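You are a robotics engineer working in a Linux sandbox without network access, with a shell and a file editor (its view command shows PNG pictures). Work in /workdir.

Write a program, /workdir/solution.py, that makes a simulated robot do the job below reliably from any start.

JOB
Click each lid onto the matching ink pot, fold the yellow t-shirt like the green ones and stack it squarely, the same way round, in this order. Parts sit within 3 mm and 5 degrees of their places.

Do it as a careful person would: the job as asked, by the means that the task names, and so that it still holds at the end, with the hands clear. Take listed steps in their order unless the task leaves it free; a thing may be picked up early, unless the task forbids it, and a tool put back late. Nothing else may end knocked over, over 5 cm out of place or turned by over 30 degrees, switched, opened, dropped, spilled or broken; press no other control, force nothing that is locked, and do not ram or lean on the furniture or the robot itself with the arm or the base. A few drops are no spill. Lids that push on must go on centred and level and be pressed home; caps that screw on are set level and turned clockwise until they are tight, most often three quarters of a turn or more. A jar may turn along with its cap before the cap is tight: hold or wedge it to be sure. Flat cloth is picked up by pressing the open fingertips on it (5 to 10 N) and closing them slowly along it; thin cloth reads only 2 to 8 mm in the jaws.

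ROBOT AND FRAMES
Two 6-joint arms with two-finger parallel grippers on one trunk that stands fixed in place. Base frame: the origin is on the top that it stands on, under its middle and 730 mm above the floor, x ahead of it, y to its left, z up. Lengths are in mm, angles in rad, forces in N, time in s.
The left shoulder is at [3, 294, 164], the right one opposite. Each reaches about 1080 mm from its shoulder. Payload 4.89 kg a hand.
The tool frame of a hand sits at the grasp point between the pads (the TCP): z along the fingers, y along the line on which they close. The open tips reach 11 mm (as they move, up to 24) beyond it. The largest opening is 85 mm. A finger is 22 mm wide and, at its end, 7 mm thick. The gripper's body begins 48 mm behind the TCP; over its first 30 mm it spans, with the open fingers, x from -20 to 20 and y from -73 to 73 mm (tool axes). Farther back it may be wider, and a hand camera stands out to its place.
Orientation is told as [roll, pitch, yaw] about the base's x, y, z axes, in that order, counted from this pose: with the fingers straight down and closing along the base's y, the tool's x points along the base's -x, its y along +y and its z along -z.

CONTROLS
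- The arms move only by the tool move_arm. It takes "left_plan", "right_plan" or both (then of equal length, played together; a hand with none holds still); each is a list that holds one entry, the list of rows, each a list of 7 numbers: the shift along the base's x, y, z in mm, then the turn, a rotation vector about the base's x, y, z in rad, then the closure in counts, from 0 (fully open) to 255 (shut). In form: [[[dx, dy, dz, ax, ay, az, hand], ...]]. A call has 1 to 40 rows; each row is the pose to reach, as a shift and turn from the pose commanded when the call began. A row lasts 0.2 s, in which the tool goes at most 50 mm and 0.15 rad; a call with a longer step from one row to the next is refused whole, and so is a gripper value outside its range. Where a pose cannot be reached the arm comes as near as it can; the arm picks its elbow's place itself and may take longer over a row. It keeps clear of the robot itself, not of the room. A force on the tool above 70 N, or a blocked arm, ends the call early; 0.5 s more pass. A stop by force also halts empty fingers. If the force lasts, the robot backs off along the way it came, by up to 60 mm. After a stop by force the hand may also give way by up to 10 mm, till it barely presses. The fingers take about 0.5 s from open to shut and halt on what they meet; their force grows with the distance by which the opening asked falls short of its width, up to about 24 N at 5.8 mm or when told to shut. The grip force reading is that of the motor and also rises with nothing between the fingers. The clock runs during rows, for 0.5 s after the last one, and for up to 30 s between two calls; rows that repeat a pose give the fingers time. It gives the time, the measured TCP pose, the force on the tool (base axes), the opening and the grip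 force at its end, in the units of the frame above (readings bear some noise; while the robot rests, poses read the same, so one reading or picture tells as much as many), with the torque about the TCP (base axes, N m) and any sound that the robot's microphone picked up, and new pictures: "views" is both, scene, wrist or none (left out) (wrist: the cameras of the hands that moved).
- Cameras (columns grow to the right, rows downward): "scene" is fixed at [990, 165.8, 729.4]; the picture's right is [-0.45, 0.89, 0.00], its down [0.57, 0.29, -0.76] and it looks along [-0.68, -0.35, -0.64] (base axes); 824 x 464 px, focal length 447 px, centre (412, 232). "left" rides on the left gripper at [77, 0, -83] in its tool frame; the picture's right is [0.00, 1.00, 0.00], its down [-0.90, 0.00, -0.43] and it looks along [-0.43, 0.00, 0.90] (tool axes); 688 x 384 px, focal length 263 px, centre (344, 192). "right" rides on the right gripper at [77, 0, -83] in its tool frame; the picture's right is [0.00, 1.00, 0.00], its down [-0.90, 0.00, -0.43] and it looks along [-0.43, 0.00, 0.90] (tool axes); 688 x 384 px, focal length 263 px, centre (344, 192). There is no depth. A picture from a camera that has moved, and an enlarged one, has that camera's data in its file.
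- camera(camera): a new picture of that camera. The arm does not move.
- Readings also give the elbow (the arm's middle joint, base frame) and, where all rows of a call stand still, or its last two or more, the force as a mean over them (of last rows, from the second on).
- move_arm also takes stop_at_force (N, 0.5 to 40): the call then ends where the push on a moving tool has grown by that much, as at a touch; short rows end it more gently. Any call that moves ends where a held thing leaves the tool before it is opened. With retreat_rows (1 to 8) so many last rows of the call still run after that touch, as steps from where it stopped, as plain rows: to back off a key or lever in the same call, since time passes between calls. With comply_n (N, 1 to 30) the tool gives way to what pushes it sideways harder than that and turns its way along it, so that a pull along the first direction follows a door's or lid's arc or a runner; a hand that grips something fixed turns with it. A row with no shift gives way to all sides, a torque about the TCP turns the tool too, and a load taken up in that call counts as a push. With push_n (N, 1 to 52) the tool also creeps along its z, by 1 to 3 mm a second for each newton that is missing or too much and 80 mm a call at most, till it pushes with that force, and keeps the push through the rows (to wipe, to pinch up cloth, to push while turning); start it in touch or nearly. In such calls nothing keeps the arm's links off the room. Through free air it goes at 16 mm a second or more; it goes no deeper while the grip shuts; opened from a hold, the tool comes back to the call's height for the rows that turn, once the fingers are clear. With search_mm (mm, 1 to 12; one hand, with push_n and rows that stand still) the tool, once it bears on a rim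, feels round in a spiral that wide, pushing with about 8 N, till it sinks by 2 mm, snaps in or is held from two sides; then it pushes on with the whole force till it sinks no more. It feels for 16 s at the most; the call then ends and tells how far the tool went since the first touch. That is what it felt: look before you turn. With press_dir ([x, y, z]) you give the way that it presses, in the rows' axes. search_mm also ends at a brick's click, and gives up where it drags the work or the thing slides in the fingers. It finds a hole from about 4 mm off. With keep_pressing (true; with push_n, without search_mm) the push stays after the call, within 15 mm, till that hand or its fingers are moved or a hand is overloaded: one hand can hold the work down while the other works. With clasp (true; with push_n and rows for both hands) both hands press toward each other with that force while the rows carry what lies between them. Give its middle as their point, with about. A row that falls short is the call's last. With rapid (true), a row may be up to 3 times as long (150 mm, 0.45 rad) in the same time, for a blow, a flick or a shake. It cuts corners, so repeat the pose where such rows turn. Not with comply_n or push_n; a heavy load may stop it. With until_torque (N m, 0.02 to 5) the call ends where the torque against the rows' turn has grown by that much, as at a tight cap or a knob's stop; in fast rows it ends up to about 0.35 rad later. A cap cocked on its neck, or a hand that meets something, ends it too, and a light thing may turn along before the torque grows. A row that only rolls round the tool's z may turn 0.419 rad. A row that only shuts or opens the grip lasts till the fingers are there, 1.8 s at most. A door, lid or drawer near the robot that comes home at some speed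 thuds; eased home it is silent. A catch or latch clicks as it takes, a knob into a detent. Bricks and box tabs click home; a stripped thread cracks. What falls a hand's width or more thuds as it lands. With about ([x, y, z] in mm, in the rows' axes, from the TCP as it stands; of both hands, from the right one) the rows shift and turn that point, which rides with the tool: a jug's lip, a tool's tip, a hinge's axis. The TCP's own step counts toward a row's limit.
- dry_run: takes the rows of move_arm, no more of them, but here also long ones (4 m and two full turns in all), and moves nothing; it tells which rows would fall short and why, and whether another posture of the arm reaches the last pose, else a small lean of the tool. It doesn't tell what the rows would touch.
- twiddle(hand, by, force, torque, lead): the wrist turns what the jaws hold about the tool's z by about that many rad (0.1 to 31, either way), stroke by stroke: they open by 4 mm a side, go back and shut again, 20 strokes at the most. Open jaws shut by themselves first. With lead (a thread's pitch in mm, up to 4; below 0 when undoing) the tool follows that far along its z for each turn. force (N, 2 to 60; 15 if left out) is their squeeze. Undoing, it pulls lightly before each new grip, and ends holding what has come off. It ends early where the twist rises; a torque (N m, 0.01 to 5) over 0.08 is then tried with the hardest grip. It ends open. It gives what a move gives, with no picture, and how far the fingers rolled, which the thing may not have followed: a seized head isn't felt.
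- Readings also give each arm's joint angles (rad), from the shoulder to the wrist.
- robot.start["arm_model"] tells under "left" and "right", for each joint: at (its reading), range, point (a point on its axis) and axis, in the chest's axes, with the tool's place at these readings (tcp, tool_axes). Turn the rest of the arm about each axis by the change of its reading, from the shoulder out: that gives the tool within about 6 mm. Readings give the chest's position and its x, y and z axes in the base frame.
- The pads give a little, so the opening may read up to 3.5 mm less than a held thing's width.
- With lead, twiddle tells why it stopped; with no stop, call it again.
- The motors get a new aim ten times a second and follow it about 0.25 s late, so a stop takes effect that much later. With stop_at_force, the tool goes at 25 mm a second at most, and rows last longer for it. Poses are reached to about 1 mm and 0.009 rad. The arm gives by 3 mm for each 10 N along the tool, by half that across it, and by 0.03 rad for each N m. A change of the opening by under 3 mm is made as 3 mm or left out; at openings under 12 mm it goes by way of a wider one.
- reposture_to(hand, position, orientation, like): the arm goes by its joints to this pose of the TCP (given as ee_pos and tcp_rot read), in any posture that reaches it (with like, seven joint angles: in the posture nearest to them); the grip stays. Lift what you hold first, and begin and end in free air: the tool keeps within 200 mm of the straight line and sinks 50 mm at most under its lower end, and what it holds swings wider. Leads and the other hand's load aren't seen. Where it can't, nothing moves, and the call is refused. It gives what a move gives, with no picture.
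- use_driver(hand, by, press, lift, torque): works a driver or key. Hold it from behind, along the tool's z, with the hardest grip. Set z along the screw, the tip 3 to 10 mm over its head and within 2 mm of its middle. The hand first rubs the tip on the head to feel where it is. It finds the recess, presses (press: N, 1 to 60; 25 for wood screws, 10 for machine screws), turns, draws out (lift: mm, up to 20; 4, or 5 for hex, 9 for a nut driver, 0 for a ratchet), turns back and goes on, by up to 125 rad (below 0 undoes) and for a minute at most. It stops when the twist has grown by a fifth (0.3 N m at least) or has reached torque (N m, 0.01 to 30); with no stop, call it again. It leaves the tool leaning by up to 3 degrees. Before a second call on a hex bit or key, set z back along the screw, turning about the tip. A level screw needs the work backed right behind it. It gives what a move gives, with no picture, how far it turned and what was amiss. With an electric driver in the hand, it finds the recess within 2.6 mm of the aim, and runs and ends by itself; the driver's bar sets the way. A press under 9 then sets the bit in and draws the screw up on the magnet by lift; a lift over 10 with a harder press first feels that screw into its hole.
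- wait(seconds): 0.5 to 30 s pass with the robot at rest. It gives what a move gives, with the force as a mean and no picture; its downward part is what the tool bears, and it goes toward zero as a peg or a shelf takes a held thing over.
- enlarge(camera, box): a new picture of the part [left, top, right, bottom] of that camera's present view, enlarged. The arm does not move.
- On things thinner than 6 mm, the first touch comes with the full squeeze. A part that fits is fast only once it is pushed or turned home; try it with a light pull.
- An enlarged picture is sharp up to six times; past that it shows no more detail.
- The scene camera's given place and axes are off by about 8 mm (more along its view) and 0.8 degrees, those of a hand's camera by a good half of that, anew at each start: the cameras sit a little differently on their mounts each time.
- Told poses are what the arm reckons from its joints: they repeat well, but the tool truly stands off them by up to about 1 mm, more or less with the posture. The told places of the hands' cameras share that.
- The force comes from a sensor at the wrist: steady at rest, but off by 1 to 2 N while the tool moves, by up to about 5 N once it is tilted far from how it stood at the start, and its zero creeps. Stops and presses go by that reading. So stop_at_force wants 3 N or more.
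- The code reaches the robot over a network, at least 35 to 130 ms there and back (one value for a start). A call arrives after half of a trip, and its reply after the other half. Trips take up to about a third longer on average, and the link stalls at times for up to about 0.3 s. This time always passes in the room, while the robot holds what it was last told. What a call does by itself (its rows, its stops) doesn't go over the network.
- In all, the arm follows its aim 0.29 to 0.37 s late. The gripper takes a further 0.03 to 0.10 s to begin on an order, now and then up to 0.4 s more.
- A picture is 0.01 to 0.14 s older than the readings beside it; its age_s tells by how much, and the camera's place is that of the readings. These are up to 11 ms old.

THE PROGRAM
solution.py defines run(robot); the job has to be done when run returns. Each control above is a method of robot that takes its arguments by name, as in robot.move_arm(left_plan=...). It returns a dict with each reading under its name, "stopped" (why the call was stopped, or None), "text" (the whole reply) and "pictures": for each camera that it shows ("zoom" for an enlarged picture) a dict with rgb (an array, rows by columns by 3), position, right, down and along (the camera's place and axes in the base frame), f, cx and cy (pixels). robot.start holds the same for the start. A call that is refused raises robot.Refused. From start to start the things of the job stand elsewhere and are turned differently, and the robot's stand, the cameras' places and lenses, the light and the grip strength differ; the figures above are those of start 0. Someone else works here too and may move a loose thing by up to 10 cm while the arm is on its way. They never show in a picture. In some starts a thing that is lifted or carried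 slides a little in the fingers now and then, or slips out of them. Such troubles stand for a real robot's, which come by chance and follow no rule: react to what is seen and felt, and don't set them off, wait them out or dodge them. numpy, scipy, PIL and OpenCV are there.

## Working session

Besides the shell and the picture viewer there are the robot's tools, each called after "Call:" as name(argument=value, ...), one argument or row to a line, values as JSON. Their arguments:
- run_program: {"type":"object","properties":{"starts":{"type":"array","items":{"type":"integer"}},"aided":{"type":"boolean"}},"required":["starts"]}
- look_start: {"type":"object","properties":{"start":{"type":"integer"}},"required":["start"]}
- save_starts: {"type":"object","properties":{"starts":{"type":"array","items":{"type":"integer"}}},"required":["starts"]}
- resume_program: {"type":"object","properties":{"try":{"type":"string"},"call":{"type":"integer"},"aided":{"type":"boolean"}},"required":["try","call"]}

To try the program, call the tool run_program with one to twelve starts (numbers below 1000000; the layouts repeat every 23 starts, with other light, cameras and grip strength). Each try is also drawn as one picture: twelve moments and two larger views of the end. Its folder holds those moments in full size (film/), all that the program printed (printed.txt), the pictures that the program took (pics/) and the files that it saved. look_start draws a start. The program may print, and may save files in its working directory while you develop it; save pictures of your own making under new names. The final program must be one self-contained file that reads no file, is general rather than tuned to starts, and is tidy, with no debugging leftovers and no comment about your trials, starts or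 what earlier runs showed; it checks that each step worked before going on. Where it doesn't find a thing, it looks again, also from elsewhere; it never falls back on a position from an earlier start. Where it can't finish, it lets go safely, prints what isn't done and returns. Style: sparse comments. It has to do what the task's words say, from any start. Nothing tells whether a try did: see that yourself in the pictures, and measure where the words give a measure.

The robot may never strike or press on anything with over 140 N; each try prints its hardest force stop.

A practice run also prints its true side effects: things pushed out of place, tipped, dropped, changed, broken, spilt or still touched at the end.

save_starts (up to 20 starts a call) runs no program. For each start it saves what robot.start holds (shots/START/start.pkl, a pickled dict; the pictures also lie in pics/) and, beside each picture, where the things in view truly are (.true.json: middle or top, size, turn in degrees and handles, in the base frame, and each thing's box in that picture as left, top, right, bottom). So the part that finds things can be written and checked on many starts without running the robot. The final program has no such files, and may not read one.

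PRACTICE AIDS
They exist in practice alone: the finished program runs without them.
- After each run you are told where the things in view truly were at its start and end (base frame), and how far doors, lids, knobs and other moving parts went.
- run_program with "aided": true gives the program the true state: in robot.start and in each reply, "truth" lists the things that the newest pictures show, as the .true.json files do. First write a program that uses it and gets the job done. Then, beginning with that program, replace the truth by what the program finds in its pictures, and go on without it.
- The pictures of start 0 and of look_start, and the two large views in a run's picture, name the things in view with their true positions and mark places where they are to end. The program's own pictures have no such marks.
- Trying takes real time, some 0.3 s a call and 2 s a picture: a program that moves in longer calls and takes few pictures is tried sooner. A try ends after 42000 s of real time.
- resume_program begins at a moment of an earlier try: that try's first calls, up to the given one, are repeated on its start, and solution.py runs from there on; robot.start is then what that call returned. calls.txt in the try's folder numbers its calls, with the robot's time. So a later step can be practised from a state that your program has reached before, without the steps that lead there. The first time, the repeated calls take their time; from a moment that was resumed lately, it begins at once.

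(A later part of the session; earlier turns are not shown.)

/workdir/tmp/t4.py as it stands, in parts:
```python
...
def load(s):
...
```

```bash
cd /workdir; cat src/b_ink.py; cat src/c_lids.py; cat src/dev.py src/l4.py
```

```text
# ---------------------------------------------------------------- seeing lids and pots

HUES = {"red": (3, 13), "green": (121, 24), "blue": (225, 22), "purple": (277, 26), "black": None}
# a lid is told by its top face, a pot by the inner edge of its rim
RADIUS, HEIGHT = {"lid": 18.0, "pot": 13.8}, {"lid": 15.5, "pot": 35.0}
PITCH = 52.0
RING = np.array([level(a) for a in np.arange(60) * np.pi / 30])


def hsv(rgb):
    return np.moveaxis(cv2.cvtColor(rgb.astype(np.float32) / 255, cv2.COLOR_RGB2HSV), -1, 0)


def tint(rgb, colour):
    """How strongly each pixel has an ink's colour."""
    hue, saturation, value = hsv(rgb)
    if colour == "black":
        dark = np.log((np.percentile(value, 92) + 0.03) / (value + 0.03))
        return np.clip(0.55 * dark, 0, 1) * np.clip((0.62 - saturation) / 0.3, 0.2, 1)
    middle, width = HUES[colour]
    return saturation * np.exp(-(wrap(hue - middle, 360) / width) ** 2)


def sample(image, pixels):
    pixels = pixels.astype(np.float32)
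    return cv2.remap(image, pixels[..., 0] - 0.5, pixels[..., 1] - 0.5, cv2.INTER_LINEAR, borderMode=cv2.BORDER_REPLICATE)


def inside(pic, pixels, border=0):
    return ((pixels > border) & (pixels < np.array(pic["rgb"].shape[1::-1]) - border)).all(-1)


def plan_grid(middle, half, step, z):
    x, y = (np.arange(middle[i] - half[i], middle[i] + half[i], step) for i in (0, 1))
    return np.stack([*np.meshgrid(x, y, indexing="ij"), np.full((len(x), len(y)), float(z))], -1)


def circle(pic, radius, centre, normal):
    return project(pic, centre + np.asarray(radius)[..., None, None] * (RING @ tip_to(normal).T))


def fit_round(pics, kind, colour, centre, normal=Z, trust=(0.1, 2.0), use=True, reach=7.0):
    """Fits a lid's top or a pot's rim to edges in pictures; gives its centre, its normal and the share of edge found.

    trust weighs the first guess: its height by the mm and its tilt by the rad."""
    images = [tint(pic["rgb"], colour) if kind == "lid" else -0.4 * np.log(pic["rgb"].min(-1).astype(np.float32) + 25)
              for pic in pics]
    frame, radius, column = tip_to(normal), RADIUS[kind], np.arange(len(RING))
    x = np.zeros(5)

    def pose(x):
        return centre + x[:3], frame @ unit([x[3], x[4], 1.0])

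    def trace(pic, image, width):
        grow, step = np.linspace(-width, width, 41, retstep=True)
        pixels = circle(pic, radius + grow, *pose(x))
        span = (pixels[-1] - pixels[0]) / (2 * width)
        blur = max(0.3, 0.7 / norm(span).mean()) / step
        drop = -2.5 * blur * ndimage.gaussian_filter1d(sample(image, pixels), blur, axis=0, order=1, mode="nearest")
        if (kind, colour) == ("lid", "black"):
            drop = np.maximum(drop, -0.6 * drop)
        best = np.clip((drop * np.exp(-(grow[:, None] / (1.3 * width)) ** 2)).argmax(0), 1, 39)
        before, peak, after = (drop[best + k, column] for k in (-1, 0, 1))
        shift = np.clip((before - after) / np.minimum(2 * (before + after - 2 * peak), -1e-6), -0.5, 0.5)
        edge = pixels[best, column] + step * shift[:, None] * span
        return edge, span, np.clip(peak / 0.08, 0, 1) * (inside(pic, edge, 2) & use)

    def misfit(x):
        return dot(np.array([circle(pic, radius, *pose(x)) for pic in pics]) - edges, spans) / dot(spans, spans)

    def cost(x):
        soft = 0.12 * width + 0.15 / norm(spans)
        off = misfit(x)
        return np.r_[(weights * np.sign(off) * soft * np.sqrt(np.log1p((off / soft) ** 2))).ravel(),
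                     0.01 * x[:2], trust[0] * x[2], trust[1] * x[3:]]

    for width in (reach, reach / 2, 1.6):
        edges, spans, weights = map(np.array, zip(*[trace(pic, image, width) for pic, image in zip(pics, images)]))
        x = least_squares(cost, x, x_scale=[1, 1, 1, 0.05, 0.05], max_nfev=25).x
    found = (np.abs(misfit(x)) < 0.3 + 0.35 / norm(spans)) & (weights > 0.5)
    return (*pose(x), found.sum(1).min() / np.broadcast_to(use, len(RING)).sum())


def disc_filter(inner, outer):
    r = np.hypot(*np.mgrid[-outer:outer + 1, -outer:outer + 1])
    mask = ((r >= inner) & (r <= outer)).astype(np.float32)
    return mask / mask.sum()


def find_rounds(pic, middle, half, colours=HUES):
    """The lids and pots that a picture shows around a point, as (kind, colour, centre, normal, quality)."""
    grid = plan_grid(middle, half, 2.0, 24)
    pixels = project(pic, grid)
    valid = inside(pic, pixels, 3)
    found = []
    for colour in colours:
        image = sample(tint(pic["rgb"], colour), pixels)
        core, ring = (cv2.filter2D(image, -1, disc_filter(*r)) for r in ((0, 5), (11, 13)))
        spread = np.sqrt(np.maximum(cv2.filter2D(image ** 2, -1, disc_filter(0, 5)) - core ** 2, 0))
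        score = (core - 1.3 * ring - spread) * valid
        peaks = np.argwhere((score == ndimage.maximum_filter(score, 15)) & (score > 0.07))
        for i, j in sorted(peaks, key=lambda ij: -score[tuple(ij)])[:4]:
            fits = [(*fit_round([pic], kind, colour, on_plane(pic, pixels[i, j], z), trust=(0.3, 5.0)), kind)
                    for kind, z in HEIGHT.items()]
            fits = [f for f in fits if abs(f[0][2] - HEIGHT[f[3]]) < 16 and f[2] > 0.6]
            if fits:
                centre, normal, quality, kind = max(fits, key=lambda f: f[2])
                found.append((kind, colour, on_plane(pic, project(pic, centre), HEIGHT[kind]), normal, quality))
    return found


def find_strip(rounds):
    """The row of five pots among round things: its middle, its direction, and the things in its five places."""
    best, most = None, 0
    for a in rounds:
        for b in rounds:
            span = norm((b[2] - a[2])[:2])
            if a[0] != "pot" or not 1.5 < span / PITCH < 4.5 or abs(span / round(span / PITCH) - PITCH) > 3.5:
                continue
            step = at(b[2] - a[2], 0) / round(span / PITCH)
            for shift in range(5 - round(span / PITCH)):
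                row = [max((f for f in rounds if norm((f[2] - a[2] - (k - shift) * step)[:2]) < 8),
                           key=lambda f: f[4], default=None) for k in range(5)]
                filled = [f for f in row if f]
                merit = sum(f[4] * (1 if f[0] == "pot" else 0.5) for f in filled)
                if len({f[1] for f in filled}) == len(filled) >= 3 and merit > most:
                    best, most = (a[2] + (2 - shift) * step, unit(step), row), merit
    return best


def calibrate(sightings, order):
    """The error of a hand's camera, and true places, from (key, picture, rough place) in several views."""
    keys = sorted({key for key, _, _ in sightings})
    first = np.array([next(p for key, _, p in sightings if key == k) for k in keys])
    pixels = [project(pic, p) for _, pic, p in sightings]
    pots = [(order.index(colour), i) for i, (kind, colour) in enumerate(keys) if kind == "pot"]

    def cost(x):
        places = first + x[8:].reshape(-1, 3)
        off = [(project(corrected(pic, x[:8]), places[keys.index(key)]) - seen) * 263 / pic["f"]
               for (key, pic, _), seen in zip(sightings, pixels)]
        spacing = [norm(places[i] - places[j]) - PITCH * (b - a) for a, i in pots for b, j in pots if a < b]
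        return np.r_[np.ravel(off) / 0.25, np.array(spacing) / 0.5, x[:8] / [5, 5, 5, 0.01, 0.01, 0.01, 0.02, 0.04], x[8:] / 15]

    x = least_squares(cost, np.zeros(8 + first.size), loss="soft_l1", x_scale="jac", max_nfev=30).x
    return x[:8], dict(zip(keys, first + x[8:].reshape(-1, 3)))


# ---------------------------------------------------------------- closing the pots

TIP_HOLDING, TIP_SHUT = 23.4, 24.3
PITCHES = (0.0, 0.25, 0.5, 0.75)
SURVEY = ((430, 130), (200, 200), (660, 100), (400, -150), (400, 400), (150, 50))


def lid_grasp(top, normal, yaw, pitch):
    """The pose that holds a lid by its sides; a leaning hand takes it with the pads' lower corners."""
    r = tip_to(normal) @ tool(yaw, pitch)
    inset = 8 * min(1, pitch / 0.6)
    return top + normal * (-8.5 + (11 - inset) * np.sin(pitch)) - TIP_HOLDING * r[:, 2] + inset * r[:, 0], r


def hover(p, r):
    return p - 80 * r[:, 2] - 8 * r[:, 0]


class Pots:
    def __init__(self, arms):
        self.arms = arms
        self.pots, self.lids, self.order, self.closed = {}, {}, [], set()

    def along(self):
        return unit(self.pots[self.order[-1]] - self.pots[self.order[0]])

    def off_strip(self, p):
        d = (p - self.pots[self.order[2]])[..., :2]
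        along = unit(self.along()[:2])
        return norm(d - np.clip(dot(d, along), -110, 110)[..., None] * along)

    def note_lids(self, rounds):
        for _, colour, centre, _, quality in sorted(rounds, key=lambda f: (f[0] == "lid", f[4])):
            if quality > 0.7 and colour not in self.closed and 25 < self.off_strip(centre) < 450:
                self.lids[colour] = at(centre, HEIGHT["lid"])

    def study(self, hand, middle, along):
        """Looks at the strip from several sides, which also tells the error of the hand's camera."""
        places = middle + PITCH * np.arange(-2, 3)[:, None] * along
        spin = heading(middle - BASES[hand])
        votes, seen, rounds, views = np.zeros((5, 5)), [], [], 0
        for slant, side, extra in ((0.1, 0, 0), (0.45, -2.1, -1.2), (0.45, 0, 0), (0.45, 2.1, 1.2), (0.5, 3.1, 0), (0.3, 1, -0.6)):
            if views >= 4 and np.sum(votes.max(1) > 1.4) == 5:
                break
            if not self.arms.view(middle, 300, (hand,), slant, spin + side, spin + extra):
                continue
            pic = self.arms.picture(hand)
            found = [f for f in find_rounds(pic, middle, (300, 300)) if f[4] > 0.7]
            pots = [(norm(places - f[2]).argmin(), f) for f in found if f[0] == "pot" and norm(places - f[2]).min() < 20]
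            for k, f in pots:
                votes[k, list(HUES).index(f[1])] += f[4]
            seen += [(f[:2], pic, f[2]) for f in found]
            rounds += found
            views += len(pots) >= 2
        ranks = linear_sum_assignment(-votes)
        if views < 3 or np.sum(votes[ranks] > 0) < 4:
            return False
        self.order = [list(HUES)[k] for k in ranks[1]]
        self.pots = dict(zip(self.order, places))
        self.note_lids(rounds)
        known = {"pot": self.pots, "lid": self.lids}
        seen = [s for s in seen if s[0][1] in known[s[0][0]] and norm(s[2] - known[s[0][0]][s[0][1]]) < 20]
        error, true = calibrate(seen, self.order)
        self.arms.mount[hand] = self.arms.mount[hand] + error
        keys = [key for key, _, _ in seen]
        sure = [k for k, colour in enumerate(self.order) if keys.count(("pot", colour)) > 1]
        if len(sure) < 3:
            return False
        step, first = np.polyfit(sure, [true["pot", self.order[k]] for k in sure], 1)
        self.pots = {colour: first + k * step for k, colour in enumerate(self.order)}
        say('study', hand, views, len(seen), error[:3], error[6:] * 100, self.order, first, step, self.lids)  # dev
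        return True

    def survey(self):
        for spot in SURVEY * 2:
            hand = self.arms.view(at(spot, 20), 480)
            strip = hand and find_strip(find_rounds(self.arms.picture(hand), spot, (450, 450)))
            if strip and self.study("left", *strip[:2]):
                self.study("right", self.pots[self.order[2]], self.along())
                return
        raise Unfinished("the ink pots were not found")

    def follow_strip(self, hands):
        """Finds the strip again, with or without lids on it."""
        for distance, slant, side in ((330, 0.2, 0), (330, 0.45, 2), (450, 0.45, -2)):
            middle = self.pots[self.order[2]]
            hand = self.arms.view(middle, distance, hands, slant, side)
            if not hand:
                continue
            pic = self.arms.picture(hand)
            rounds = [(self.order.index(f[1]), on_plane(pic, project(pic, f[2]), middle[2] + 2 * (f[0] == "lid")))
                      for f in find_rounds(pic, middle, (280, 280)) if (f[0] == "lid") == (f[1] in self.closed)]
            lines = [(p - i * (q - p) / (j - i), (q - p) / (j - i)) for i, p in rounds for j, q in rounds
                     if i < j and abs(norm(q - p) / (j - i) - PITCH) < 3]
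            support = [len({k for k, p in rounds if norm(first + k * step - p) < 5}) for first, step in lines]
            if support and max(support) >= 3:
                first, step = lines[int(np.argmax(support))]
                self.pots = {colour: at(first + k * step, middle[2]) for k, colour in enumerate(self.order)}
                return

    def sight_lid(self, colour):
        """A close picture of a lid, looked for where it was last seen and then all round."""
        middle = self.pots[self.order[2]]
        around = [middle + 170 * level(heading(self.along()) + a) for a in (1.2, 2.0, -1.2, -2.0, 0, 3.1)]
        spots = [(self.lids[colour], 300)] if colour in self.lids else []
        for k, (spot, distance) in enumerate(spots + [(p, 350) for p in around] + [(at(p, 10), 450) for p in SURVEY]):
            hand = self.arms.view(spot, distance, HANDS, 0.5, heading(spot - BASES["left"]) + 2.4 * k - 1)
            if not hand:
                continue
            pic = self.arms.picture(hand)
            rounds = find_rounds(pic, spot, (distance, distance))
            self.note_lids([f for f in rounds if f[1] != colour and f[0] == "lid" and f[4] > 0.8])
            guesses = [f[2] for f in sorted(rounds, key=lambda f: -f[4]) if f[1] == colour and self.off_strip(f[2]) > 25]
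            for guess in guesses[:2] + [spot][:len(spots) > k]:
                close = self.arms.close_up(hand, guess, 40)
                top, normal, quality = fit_round([close], "lid", colour, on_plane(pic, project(pic, guess), 15))
                say('sight', colour, hand, top, np.degrees(np.arccos(normal[2])), quality)  # dev
                snap('sight_%s_%d' % (colour, self.arms.last['time_s']), close)  # dev
                if quality > 0.6 and 2 < top[2] < 26:
                    self.lids[colour] = top
                    return close, top, normal
        self.lids.pop(colour, None)
        return None

    def finger_room(self, colour, p, r):
        corners = np.array([p + r @ [x, s * y, z] for x in (-11, 0, 11) for s in (-1, 1) for y, z in ((26, 21), (34, 21), (40, 0))])
        others = [norm((corners - top)[:, :2]).min() - 18 for c, top in self.lids.items() if c != colour]
        return min(self.off_strip(corners).min() - 20, 5 * corners[:, 2].min(), *others)

    def set_downs(self, hand, top, normal, pitch, yaws):
        """The best way to bring a held lid to a place: its cost, the yaw and the other arm's parking."""
        poses = [lid_grasp(top, normal, yaw, pitch) for yaw, _ in yaws]
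        cost, parking = self.arms.rate(hand, np.array([[hover(p, r), p] for p, r in poses]), np.array([[r] for _, r in poses]))
        cost = cost + [extra for _, extra in yaws]
        return cost.min(), yaws[cost.argmin()][0], parking[cost.argmin()]

    def pot_yaws(self):
        return [(heading(self.along()) + flip + off, 2 * off ** 2) for flip in (0, np.pi) for off in (0, -0.3, 0.3, -0.6, 0.6)]

    def choose_grasp(self, colour, top, normal):
        """Hand, yaw, pitch and parking for a lid, and a spot to pass it on at where that hand cannot reach its pot."""
        yaws = np.arange(24) * np.pi / 12
        middle = self.pots[self.order[2]]
        halfway = at(middle + 150 * unit(at([450, -150] - middle[:2], 0)), 11)
        choices = []
        for hand in HANDS:
            for pitch in PITCHES:
                poses = [lid_grasp(top, normal, yaw, pitch) for yaw in yaws]
                cost, parking = self.arms.rate(hand, np.array([[hover(p, r), p] for p, r in poses]),
                                               np.array([[r] for _, r in poses]))
                spare = np.array([self.finger_room(colour, p, r) for p, r in poses])
                cost = cost + (np.maximum(8 - spare, 0) / 5) ** 2 + 3 * pitch + 0.5 * (hand == "right")
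                cost += 40 * (np.cos(yaws) * normal[1] - np.sin(yaws) * normal[0]) ** 2
                cost += 0.15 * np.abs(wrap(yaws - heading(self.along()), np.pi))
                k = cost.argmin()
                if np.isfinite(cost[k]):
                    direct = self.set_downs(hand, self.pots[colour] + 3 * Z, Z, pitch, self.pot_yaws())[0]
                    choices.append((cost[k] + min(direct, 8), hand, yaws[k], pitch, parking[k], direct > 8))
        if not choices:
            return None
        best = min(choices)
        return (*best[1:5], halfway if best[5] else None)

    def holding(self, hand):
        return 31 < self.arms.width(hand) < 41

    def pick(self, colour):
        arms = self.arms
        sight = self.sight_lid(colour)
        choice = sight and self.choose_grasp(colour, *sight[1:])
        if not choice:
            return None
        close, top, normal = sight
        hand, yaw, pitch, parking, halfway = choice
        p, r = lid_grasp(top, normal, yaw, pitch)
        if not arms.enter(hand, hover(p, r), r, parking, counts(52)):
            return None
        second = arms.close_up(hand, top, 32)
        top, normal, quality = fit_round([close, second], "lid", colour, top, normal, (0.03, 0.5))
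        say('pick', colour, hand, np.degrees([yaw, pitch]), halfway, top, np.degrees(np.arccos(normal[2])), quality)  # dev
        snap('pick_%s_%d' % (colour, arms.last['time_s']), second)  # dev
        if quality < 0.45:
            return None
        normal = normal if normal[2] < np.cos(0.09) else Z
        p, r = lid_grasp(top, normal, yaw, pitch)
        arms.go(hand, (p + 22 * normal, r))
        if arms.go(hand, (p, r), step=6, stop_at_force=6) or norm(arms.pos(hand) - p) < 5:
            arms.go(hand, (arms.aim[hand][0] + bool(arms.last["stopped"]) * 2 * Z, r), (None, r, 255))
        arms.go(hand, (p + 25 * normal, r), (hover(p, r) + 5 * Z, r), step=25)
        say('picked', arms.width(hand), odd(arms.last))  # dev
        if not self.holding(hand):
            arms.go(hand, (None, None, counts(52)))
            return None
        del self.lids[colour]
        return hand, pitch, r.T @ (top - p), r.T @ normal, halfway

    def set_aside(self, colour, hand, pitch, spot):
        arms = self.arms
        _, yaw, parking = self.set_downs(hand, spot, Z, pitch, [(a, 0) for a in np.arange(12) * np.pi / 6])
        p, r = lid_grasp(spot, Z, yaw, pitch)
        if arms.enter(hand, hover(p, r), r, parking):
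            arms.go(hand, (p + 15 * Z, r))
            arms.go(hand, (p - 6 * Z, r), step=3, stop_at_force=3)
            arms.go(hand, (None, r, counts(52)), (hover(p, r), r))
        self.lids[colour] = spot

    def seat(self, colour, hand, pitch, held, facing):
        """Sets a held lid on its pot, and lets go only if it has sunk over the neck; gives its top and normal."""
        arms = self.arms
        normal = Z
        for attempt in range(5):
            yaws = self.pot_yaws()
            _, yaw, parking = self.set_downs(hand, self.pots[colour] + 3 * Z, normal, pitch, yaws if attempt < 2 else yaws[attempt::2])
            p, r = lid_grasp(self.pots[colour] + 3 * Z, normal, yaw, pitch)
            arms.enter(hand, hover(p, r), r, parking)
            if not self.holding(hand):
                return None
            tcp, axes = arms.pose(hand)
            pic = arms.close_up(hand, (self.pots[colour] + tcp + axes @ held) / 2, 42)
            rim, tilt, quality = fit_round([pic], "pot", colour, self.pots[colour], normal, (0.3, 2.0))
            top, up, sure = fit_round([pic], "lid", colour, tcp + axes @ held, axes @ facing, (0.3, 3.0))
            say('seat', colour, rim - self.pots[colour], np.degrees(np.arccos(tilt[2])), quality, axes.T @ (top - tcp) - held, np.degrees(np.arccos(up @ axes @ facing)), sure)  # dev
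            snap('seat_%s_%d' % (colour, arms.last['time_s']), pic)  # dev
            if quality < 0.6 or abs(rim[2] - self.pots[colour][2]) > 8:
                self.follow_strip((hand,))
                continue
            if sure > 0.6:
                held, facing = axes.T @ (top - tcp), axes.T @ up
            shift = at(rim - self.pots[colour], 0)
            self.pots = {c: place + shift for c, place in self.pots.items()}
            self.pots[colour], normal = rim, tilt if tilt[2] < np.cos(0.05) else Z
            r = tip_to(normal) @ tool(yaw, pitch)
            skew = np.cross(r @ facing, normal)
            r = turn(skew * (norm(skew) > 0.08)) @ r
            p = rim + 3 * normal - r @ held
            arms.go(hand, (p + 20 * normal, r), (p + 13 * normal, r), (p + 13 * normal, r))
            p = p - np.cross(normal, np.cross(arms.pos(hand) + arms.rot(hand) @ held - rim, normal)).clip(-1.5, 1.5)
            arms.go(hand, (p + 11 * normal, r), (p - 9 * normal, r), step=2, stop_at_force=3.5)
            touched, self.snapped = bool(arms.last["stopped"]), arms.heard("snap")
            height = (arms.pos(hand) - p) @ normal
            say('touch', colour, touched, height, arms.pos(hand) - p, odd(arms.last))  # dev
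            if touched and 3.5 < height < 10 and self.holding(hand):
                arms.follow({hand: [(*arms.aim[hand], 255)] * 3}, push_n=5, search_mm=4, press_dir=(-normal).tolist())
                self.snapped |= arms.heard("snap")
                height = (arms.pos(hand) - p) @ normal
                say('search', height, odd(arms.last))  # dev
            if touched and height <= 3.5 and self.holding(hand):
                top = arms.pos(hand) + arms.rot(hand) @ held
                arms.go(hand, (None, None, counts(48)), (None, None), (arms.aim[hand][0] + 30 * normal,))
                return top, normal
            arms.go(hand, (p + 40 * normal, r))
        if self.holding(hand):
            middle = self.pots[self.order[2]]
            self.set_aside(colour, hand, pitch, at(middle + 100 * unit(at([450, -150] - middle[:2], 0)), 11))
        return None

    def press(self, colour, top, normal, hands):
        """Presses a seated lid with the shut fingertips till it clicks."""
        arms = self.arms
        shapes = [(yaw, pitch) for pitch in (0.0, 0.15, 0.3, 0.5) for yaw in np.arange(24) * np.pi / 12]
        r = np.array([tip_to(normal) @ tool(*shape) for shape in shapes])
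        pitches = np.array(shapes)[:, 1]
        p = top - TIP_SHUT * r[..., 2] + 11 * (pitches > 0)[:, None] * r[..., 0]
        choices = []
        for rank, hand in enumerate(hands):
            cost, parking = arms.rate(hand, np.stack([p + 25 * normal, p], 1), r[:, None])
            cost = cost + 4 * pitches + (pitches > 0) + rank
            choices.append((cost.min(), hand, cost.argmin(), parking[cost.argmin()]))
        _, hand, k, parking = min(choices)
        p, r = p[k], r[k]
        if hand != hands[0] or parking or norm(rotvec(r @ arms.rot(hand).T)) > 0.6:
            arms.go(hands[0], (arms.pos(hands[0]) + 50 * Z,))
            if not arms.enter(hand, p + 60 * normal, r, parking, 255):
                return False
        arms.go(hand, (p + 20 * normal, r, 255), (p + 7 * normal, r))
        arms.go(hand, (p - 8 * normal, r), step=2, stop_at_force=4)
        if arms.last["stopped"]:
            for push in (26, 38, 50, 52):
                arms.follow({hand: [(*arms.aim[hand], 255)] * 6}, push_n=push, press_dir=(-normal).tolist())
                self.snapped |= arms.heard("snap")
                say('press', colour, hand, np.degrees(pitches[k]), push, arms.pos(hand) - p, arms.force(hand), odd(arms.last))  # dev
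                if self.snapped:
                    break
        arms.go(hand, (p + 5 * normal, r), (p + 70 * normal, r), step=25)
        return self.snapped

    def close(self, colour):
        for _ in range(6):
            grasp = self.pick(colour)
            if not grasp:
                continue
            hand, pitch, held, facing, halfway = grasp
            if halfway is not None:
                self.set_aside(colour, hand, pitch, halfway)
                continue
            seated = self.seat(colour, hand, pitch, held, facing)
            if seated:
                self.closed.add(colour)
                if self.press(colour, *seated, (hand, OTHER[hand])):
                    return True
                self.follow_strip(HANDS)
                return self.press(colour, self.pots[colour] + 3 * Z, seated[1], (hand, OTHER[hand]))
        return False


def close_pots(arms):
    """Clicks the lids on; gives the colours that are not done."""
    pots = Pots(arms)
    pots.survey()
    return [colour for colour in pots.order if not pots.close(colour)]


import time, pickle, os
T0 = time.time()
LOG = open('log.txt', 'w')
def say(*a):
    print('[%.0f]' % (time.time() - T0), *a, file=LOG, flush=True)
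def keep(name, pic, extra=None):
    pickle.dump((pic, extra), open(name + '.pkl', 'wb'))
def snap(name, pic):
    cv2.imwrite(name + '.png', pic['rgb'][..., ::-1])
def truth(reply, name):
    return [x for x in reply.get('truth') or [] if name in x['name']]
def start_no():
    return int(os.getcwd().split('start')[-1].split('_')[0])
def odd(r):
    return [l[:150] for l in r['text'].split('\n') if not any(k in l for k in ('_ee_pos', '_rot', '_force', '_torque', '_width', 'joint angles', 'joints allow', 'elbow:', 'chest', 'time_s', 'mean force'))]
np.set_printoptions(precision=1, suppress=True, linewidth=200)
def run(robot):
    A = Arms(robot)
    print('left', close_pots(A))
```

```bash
cd /workdir; ls runs/013_start17 | head -80; cat mont.py; cat tmp/t4.py; cat tmp/t5.py; ls runs/013_start17/pics | head -20; ls runs/013_start17/pics | wc -l
```

```text
calls.txt
film
film.png
log.txt
pick_black_59.png
pick_blue_1044.png
pick_blue_1141.png
pick_blue_663.png
pick_blue_759.png
pick_blue_854.png
pick_blue_950.png
pick_green_1160.png
pick_green_1176.png
pick_green_1189.png
pick_green_1200.png
pick_green_1215.png
pick_green_1230.png
pick_purple_88.png
pick_purple_98.png
pick_red_365.png
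pick_red_379.png
pics
printed.txt
seat_black_69.png
seat_blue_1006.png
seat_blue_1027.png
seat_blue_1054.png
seat_blue_1069.png
seat_blue_1083.png
seat_blue_1102.png
seat_blue_1123.png
seat_blue_672.png
seat_blue_686.png
seat_blue_700.png
seat_blue_719.png
seat_blue_740.png
seat_blue_769.png
seat_blue_784.png
seat_blue_798.png
seat_blue_816.png
seat_blue_837.png
seat_blue_864.png
seat_blue_879.png
seat_blue_893.png
seat_blue_911.png
seat_blue_932.png
seat_blue_959.png
seat_blue_974.png
seat_blue_988.png
seat_green_1243.png
seat_green_1258.png
seat_green_1272.png
seat_green_1292.png
seat_green_1313.png
seat_purple_109.png
seat_purple_132.png
seat_red_387.png
seat_red_392.png
seat_red_397.png
seat_red_407.png
seat_red_421.png
sight_black_51.png
sight_black_55.png
sight_blue_1042.png
sight_blue_1139.png
sight_blue_658.png
sight_blue_757.png
sight_blue_852.png
sight_blue_947.png
sight_green_1150.png
sight_green_1154.png
sight_green_1162.png
sight_green_1171.png
sight_green_1185.png
sight_green_1191.png
sight_green_1194.png
sight_green_1202.png
sight_green_1211.png
sight_green_1227.png
sight_purple_86.png
import sys, cv2, numpy as np
# usage: mont.py out cols scale files...
out, cols, sc = sys.argv[1], int(sys.argv[2]), float(sys.argv[3])
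import os
if os.path.exists(out): os.remove(out)
ims = []
for f in [f for f in sys.argv[4:] if os.path.exists(f)]:
    im = cv2.imread(f)
    im = cv2.resize(im, None, fx=sc, fy=sc, interpolation=cv2.INTER_AREA if sc < 1 else cv2.INTER_CUBIC)
    p = f.split('/')
    lab = (p[1] + ' ' if p[0] == 'runs' else '') + p[-1][:-4]
    cv2.putText(im, lab, (3, 12), 0, 0.4, (0, 0, 0), 3); cv2.putText(im, lab, (3, 12), 0, 0.4, (255, 255, 255), 1)
    ims.append(im)
H = max(i.shape[0] for i in ims); W = max(i.shape[1] for i in ims)
rows = (len(ims) + cols - 1) // cols
M = np.zeros((rows * H, cols * W, 3), np.uint8)
for k, i in enumerate(ims):
    M[k // cols * H:k // cols * H + i.shape[0], k % cols * W:k % cols * W + i.shape[1]] = i
cv2.imwrite(out, M)
import sys; sys.path.insert(0,'/workdir')
from lib import *
import pickle,time
np.set_printoptions(precision=1,suppress=True,linewidth=200)
ORDER=['black','purple','red','blue','green']
def truths(T):
    s=T['ink pot strip']; d=level(np.radians(s['yaw']-90)); o={}
    for k,n in enumerate(ORDER):
        o['pot',n]=np.array(s['centre'])+52*(k-2)*d+15*Z
        if n+' pot lid' in T: o['lid',n]=np.array(T[n+' pot lid']['centre'])+5*Z
    return o
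def load(s):
    out,T=pickle.load(open('/workdir/runs/012_start%d/set.pkl'%s,'rb'))
    return [(t,h,corrected(p,np.zeros(8)),ps) for t,h,p,ps in out],T
STARTS=(1,3,5,9,13,14,15,16,17,19,21,22)
if __name__=='__main__':
  for s in STARTS:
    out,T=load(s); G=truths(T); line=[]
    t=time.time()
    for tag,h,pic,_ in out[:5]:
        F=find_rounds(pic,[430,130],[520,400])
        good=[f for f in F if (f[0],f[1]) in G and norm((f[2]-G[f[0],f[1]])[:2])<18]
        bad=[(f[0],f[1],f[2][:2].astype(int).tolist(),round(f[4],2)) for f in F if not any(f is g for g in good)]
        line.append('%dp%dl%s'%(sum(f[0]=='pot' for f in good),sum(f[0]=='lid' for f in good),bad or ''))
    print(s,round(time.time()-t,1),' '.join(line))
from t4 import *
EL=[];EP=[]
for s in STARTS:
    out,T=load(s); G=truths(T)
    st=find_strip(find_rounds(out[0][2],[430,130],[520,400]))
    S=[]
    for tag,h,pic,_ in out[1:5]:
        for f in find_rounds(pic,G['pot','red'],[300,300]):
            if (f[0],f[1]) in G and norm((f[2]-G[f[0],f[1]])[:2])<18 and f[4]>0.7: S.append(((f[0],f[1]),pic,f[2]))
    e,P=calibrate(S,ORDER)
    d=np.array([P[k]-G[k] for k in P if k[0]=='pot'])
    line=''
    for tag,h,pic,_ in out[5:]:
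        if h!='left': continue
        pic=corrected(pic,e)
        if tag[:3]=='lid':
            n=tag[4:]; g=G['lid',n]; c,nn,q=fit_round([pic],'lid',n,at(g,15.5)+[2,-2,0]); tl=np.degrees(np.arccos(nn[2]))
            EL.append([*(c-g-5*(nn-Z)),tl-T[n+' pot lid']['tilt'],q]); line+=' %s%.0f/%d(%.2f)'%(n[:3],tl,T[n+' pot lid']['tilt'],q)
        else:
            n=ORDER[int(tag[4:])+2]; g=G['pot',n]; c,nn,q=fit_round([pic],'pot',n,at(g,35)+[2,-2,0]); tl=np.degrees(np.arccos(nn[2]))
            EP.append([*(c-g-15*(nn-Z)*(T['ink pot strip']['tilt']>0)),tl-T['ink pot strip']['tilt'],q]); line+=' P%.0f/%d(%.2f)'%(tl,T['ink pot strip']['tilt'],q)
    print(s,len(S),st and sum(f is not None for f in st[2]),e[:3],e[6:]*100,d.mean(0),line)
np.set_printoptions(precision=2)
for E in (EL,EP):
    E=np.array(E); E=E[E[:,4]>0.6]; print(len(E),E.mean(0),E.std(0),np.abs(E-E.mean(0)).max(0))
000_left.json
000_left.png
000_right.json
000_right.png
000_scene.json
000_scene.png
002_left.json
002_left.png
004_left.json
004_left.png
007_left.json
007_left.png
009_left.json
009_left.png
012_left.json
012_left.png
015_right.json
015_right.png
017_right.json
017_right.png
776
```

```bash
cd /workdir; python mont.py tmp/m.png 5 0.45 runs/013_start13/sight_*.png runs/013_start13/pick_*.png runs/013_start13/seat_*.png; cat runs/013_start13/log.txt | cut -c1-200
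```

```text
[36] study left 4 37 [-0.6  1.4  1.9] [-0.2  0.1] ['black', 'purple', 'red', 'blue', 'green'] [424.3  78.5  37.3] [51.2 -8.9 -1.2] {'black': array([568.8, 176.1,  15.5]), 'green': array([475.8, 178. ,
[67] study right 4 33 [-0.8  5.3  4. ] [0.1 1.9] ['black', 'purple', 'red', 'blue', 'green'] [425.2  79.   37.2] [51.3 -8.7 -1. ] {'black': array([566.2, 177.1,  15.5]), 'green': array([475. , 176. , 
[73] sight black right [570.8 176.7  19.7] 16.21542462632277 0.8666666666666667
[76] pick black right [105.   0.] None [570.7 177.3  18.3] 16.69511953124048 0.75
[85] picked 36.3 []
[90] seat black [-1.7  0.5 -1. ] 10.122798707245499 1.0 [ 2.5  0.  -1.3] 4.9407752859994565 0.5833333333333334
[96] touch black True 7.540671519508727 [-0.6 -0.6  7.5] ["stopped in row 6 (right hand): the force on the tool changed by as much as was asked; the commanded pose now lies on the row's line, as far a
[139] search 2.990388358852352 ['the right tool went since the first touch: [6.2, 3.6, -2.5]']
[150] press black right 0.0 26 [ 1.7  0.5 -5.3] [-7.5 -7.4 24.7] ['heard: snap']
[165] sight purple left [644.6 182.8  17.1] 15.498148724872019 0.7833333333333333
[169] pick purple left [105.   0.] None [644.4 184.7  13.4] 19.43895447982457 0.65
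[186] picked 36.3 []
[210] seat purple [ 4.1  8.1 -1.3] 1.3233649477003244 1.0 [-1.8 -0.1  1.2] 18.725036006292928 0.7166666666666667
[217] touch purple True 6.391001840430505 [-0.1  0.1  6.4] ["stopped in row 6 (left hand): the force on the tool changed by as much as was asked; the commanded pose now lies on the row's line, as far 
[262] search 0.9910018404305063 ['the left tool went since the first touch: [-4.5, 2.1, 0.0]']
[273] press purple left 0.0 26 [-0.3  0.1 -2. ] [-6.3  3.6 26. ] ['heard: snap']
[282] sight red left [409.8 182.9  18.9] 16.49464254467626 0.85
[285] pick red left [90.  0.] None [409.7 184.6  15.4] 20.510374554871895 0.6
[295] picked 35.9 []
[301] seat red [-3.7  2.1 -1. ] 1.164759906949291 1.0 [ 4.9 -0.2 -1.8] 8.196826817658607 0.5666666666666667
[309] touch red True 6.165189764187772 [-0.9  0.7  6.2] ["stopped in row 7 (left hand): the force on the tool changed by as much as was asked; the commanded pose now lies on the row's line, as far alo
[344] search 3.3651897641877753 ['the left tool went since the first touch: [-1.4, 2.4, -2.6]', 'stopped in row 3 (left hand): it sank and bears again, or is held from two sides; the commanded pose is
[357] press red left 0.0 26 [ 0.5  0.3 -3.7] [-6.3  3.5 26.7] ['heard: snap']
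[368] sight blue left [727.1 150.1  12.4] 13.327400071245368 1.0
[374] pick blue left [0. 0.] None [727.1 150.4  11.9] 12.67071390202695 1.0
[385] picked 35.9 []
[389] seat blue [ 1.6  2.4 -0.5] 0.7610791229773666 1.0 [-1.  -0.4 -1.1] 0.9302133887986369 0.75
[396] touch blue True 1.6465121390184692 [-1.8  0.7  1.6] ["stopped in row 8 (left hand): the force on the tool changed by as much as was asked; the commanded pose now lies on the row's line, as far a
[407] press blue left 0.0 26 [ 0.7 -1.  -1.8] [-3.9  0.7 25.5] ['heard: snap']
[416] sight green left [477.4 178.4  14.1] 1.5325131077592271 0.95
[420] pick green left [345.   0.] None [477.4 178.1  14.8] 0.6868105823350035 0.9333333333333333
[431] picked 35.9 []
[435] seat green [0.7 0.6 0.3] 0.42502316705450394 1.0 [-2.9 -0.2 -1. ] 4.521631866129364 0.5666666666666667
[440] touch green True 6.7328115749760045 [-1.4  1.   6.7] ["stopped in row 5 (left hand): the force on the tool changed by as much as was asked; the commanded pose now lies on the row's line, as far 
[450] search 0.13281157497600304 ['the left tool went since the first touch: [-1.8, 1.1, -6.8]', 'stopped in row 3 (left hand): it sank and bears again, or is held from two sides; the commanded pose i
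[461] press green left 0.0 26 [ 0.6 -3.8 -1.5] [-4.4 -6.7 24.7] ['heard: snap']
```

View /workdir/tmp/m.png

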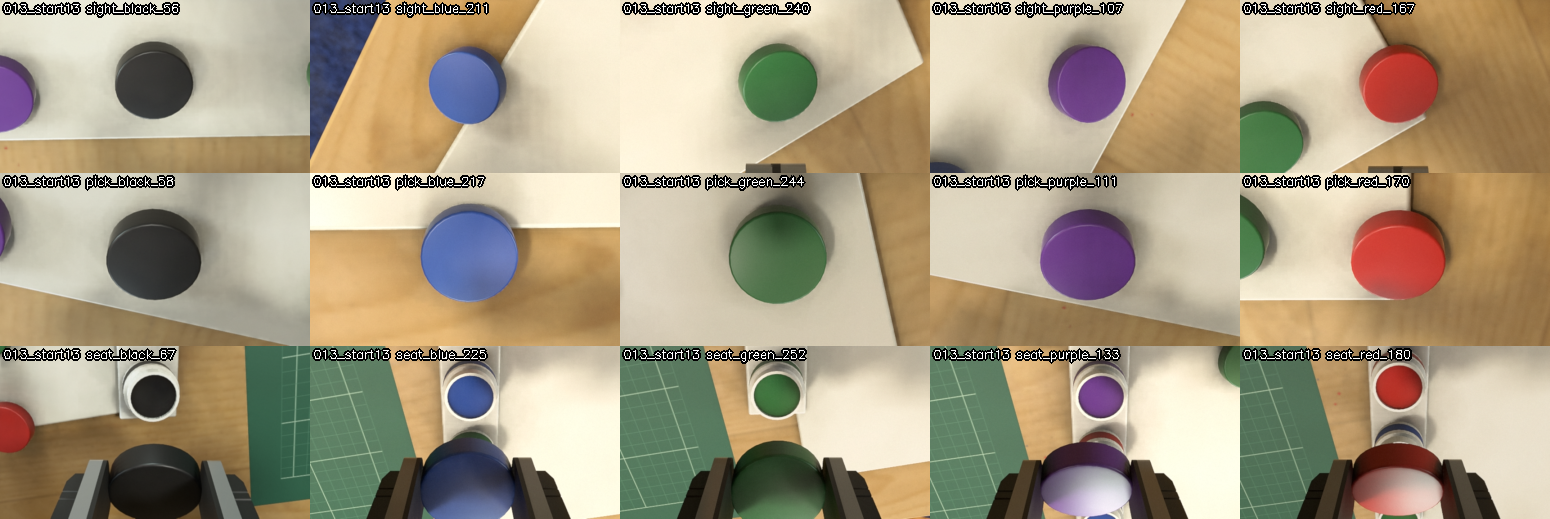

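```bash
cd /workdir; head -c 1500 runs/013_start13/calls.txt; echo; grep -n "torque" runs/013_start13/calls.txt | head -3; cat runs/013_start13/pics/012_left.json; ls runs/013_start13/pics | sed -n 1,200p | tr '\n' ' ' | cut -c1-1500; python - <<'E'
import json,glob
T=json.load(open(glob.glob('/workdir/shots/13/pics/*scene.true.json')[0]))
for t in (T if isinstance(T,list) else T.get('things',T)):
    print(str(t)[:260])
E
```

```text
1 1.6 s move_arm
2 1.7 s camera
3 4.9 s move_arm
4 5.0 s camera
5 9.3 s move_arm
6 9.4 s camera
7 14.1 s move_arm
8 14.2 s camera
9 17.4 s move_arm
10 17.4 s camera
11 22.1 s move_arm
12 22.1 s camera
13 25.3 s move_arm
14 25.4 s camera
15 34.3 s move_arm
16 38.3 s move_arm
17 38.4 s camera
18 42.8 s move_arm
19 42.9 s camera
20 46.4 s move_arm
21 46.5 s camera
22 52.3 s move_arm
23 52.3 s camera
24 56.0 s move_arm
25 56.1 s camera
26 57.2 s enlarge
27 58.7 s move_arm
28 58.8 s enlarge
29 60.0 s move_arm
30 61.6 s move_arm
31 63.6 s move_arm
32 65.1 s move_arm
33 67.8 s move_arm
34 67.9 s enlarge
35 69.5 s move_arm
36 71.3 s move_arm
37 88.8 s move_arm
38 90.8 s move_arm
39 92.0 s move_arm
40 94.1 s move_arm
41 96.1 s move_arm
42 97.6 s move_arm
43 106.4 s move_arm
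44 107.3 s move_arm
45 107.4 s camera
46 108.6 s enlarge
47 111.8 s move_arm
48 111.8 s enlarge
49 113.0 s move_arm
50 114.7 s move_arm
51 116.6 s move_arm
52 118.4 s move_arm
53 127.1 s move_arm
54 129.2 s move_arm
55 133.4 s move_arm
56 133.4 s enlarge
57 135.2 s move_arm
58 137.0 s move_arm
59 154.9 s move_arm
60 157.3 s move_arm
61 158.9 s move_arm
62 160.7 s move_arm
63 162.7 s move_arm
64 164.2 s move_arm
65 167.4 s move_arm
66 167.5 s camera
67 168.3 s enlarge
68 170.3 s move_arm
69 170.3 s enlarge
70 171.5 s move_arm
71 173.1 s move_arm
72 175.1 s move_arm
73 176.8 s move_arm
74 180.6 s move_arm
75 180.6 s enlarge
76 182.2 s move_arm
77 184.1 s move_arm
78 197.7 s move_arm
79 199.2 s move_arm
80 201.1 s mov
{"position": [402.5, 9.9, 305.0], "right": [0.7761, 0.4616, 0.4295], "down": [0.4819, -0.8736, 0.0681], "along": [0.4066, 0.1541, -0.9005], "f": 263.2, "cx": 344.0, "cy": 192.0, "age_s": 0.041}000_left.json 000_left.png 000_right.json 000_right.png 000_scene.json 000_scene.png 002_left.json 002_left.png 004_left.json 004_left.png 007_left.json 007_left.png 009_left.json 009_left.png 012_left.json 012_left.png 014_left.json 014_left.png 017_left.json 017_left.png 021_right.json 021_right.png 024_right.json 024_right.png 026_right.json 026_right.png 029_right.json 029_right.png 031_right.json 031_right.png 032_zoom.json 032_zoom.png 035_zoom.json 035_zoom.png 042_zoom.json 042_zoom.png 057_left.json 057_left.png 058_zoom.json 058_zoom.png 060_zoom.json 060_zoom.png 070_zoom.json 070_zoom.png 083_left.json 083_left.png 084_zoom.json 084_zoom.png 086_zoom.json 086_zoom.png 093_zoom.json 093_zoom.png 106_left.json 106_left.png 107_zoom.json 107_zoom.png 109_zoom.json 109_zoom.png 116_zoom.json 116_zoom.png 126_left.json 126_left.png 127_zoom.json 127_zoom.png 129_zoom.json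 129_zoom.png 136_zoom.json 136_zoom.png 
{'name': 'ink pot strip', 'centre': [527.0, 63.0, 21.0], 'size': [40.0, 256.0, 30.0], 'yaw': 80.0, 'tilt': 8, 'foot_top_z': [0.0, 41.0], 'box': [529, 227, 634, 317]}
{'name': 'green pot lid', 'centre': [478.0, 179.0, 11.0], 'size': [36.0, 36.0, 10.0], 'yaw': 126.0, 'tilt': 0, 'foot_top_z': [6.0, 17.0], 'box': [584, 228, 602, 243]}
{'name': 'blue pot lid', 'centre': [725.0, 151.0, 9.0], 'size': [36.0, 36.0, 10.0], 'yaw': 110.0, 'tilt': 13, 'foot_top_z': [-1.0, 20.0], 'box': [684, 295, 706, 314]}
{'name': 'red pot lid', 'centre': [410.0, 188.0, 11.0], 'size': [36.0, 36.0, 10.0], 'yaw': -160.0, 'tilt': 0, 'foot_top_z': [6.0, 17.0], 'box': [561, 213, 579, 226]}
{'name': 'purple pot lid', 'centre': [644.0, 187.0, 11.0], 'size': [36.0, 36.0, 10.0], 'yaw': -167.0, 'tilt': 0, 'foot_top_z': [6.0, 17.0], 'box': [656, 265, 677, 282]}
{'name': 'black pot lid', 'centre': [570.0, 181.0, 11.0], 'size': [36.0, 36.0, 10.0], 'yaw': -73.0, 'tilt': 0, 'foot_top_z': [6.0, 17.0], 'box': [622, 249, 642, 264]}
{'name': 'yellow t-shirt', 'centre': [301.0, -618.0, 33.0], 'corners': [[308.0, -522.0, 2.0], [206.0, -682.0, 10.0], [291.0, -710.0, 41.0], [402.0, -592.0, 7.0]], 'top_z': 111.0, 'own_corners': [[252.0, -607.0, 1.0], [317.0, -603.0, 1.0], [383.0, -591.0, 1.0],
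{'name': 'folded green t-shirt', 'centre': [610.0, -588.0, 31.0], 'size': [189.0, 229.0, 21.0], 'yaw': 94.0, 'tilt': 0, 'foot_top_z': [21.0, 42.0], 'box': [261, 420, 376, 464]}
{'name': 'inking mat', 'centre': [560.0, 142.0, 3.0], 'size': [150.0, 310.0, 6.0], 'yaw': 90.0, 'tilt': 0, 'foot_top_z': [0.0, 6.0], 'box': [531, 218, 707, 326]}
{'name': 'folded green t-shirt', 'centre': [609.0, -594.0, 10.0], 'size': [189.0, 229.0, 21.0], 'yaw': 92.0, 'tilt': 0, 'foot_top_z': [-2.0, 22.0]}
```

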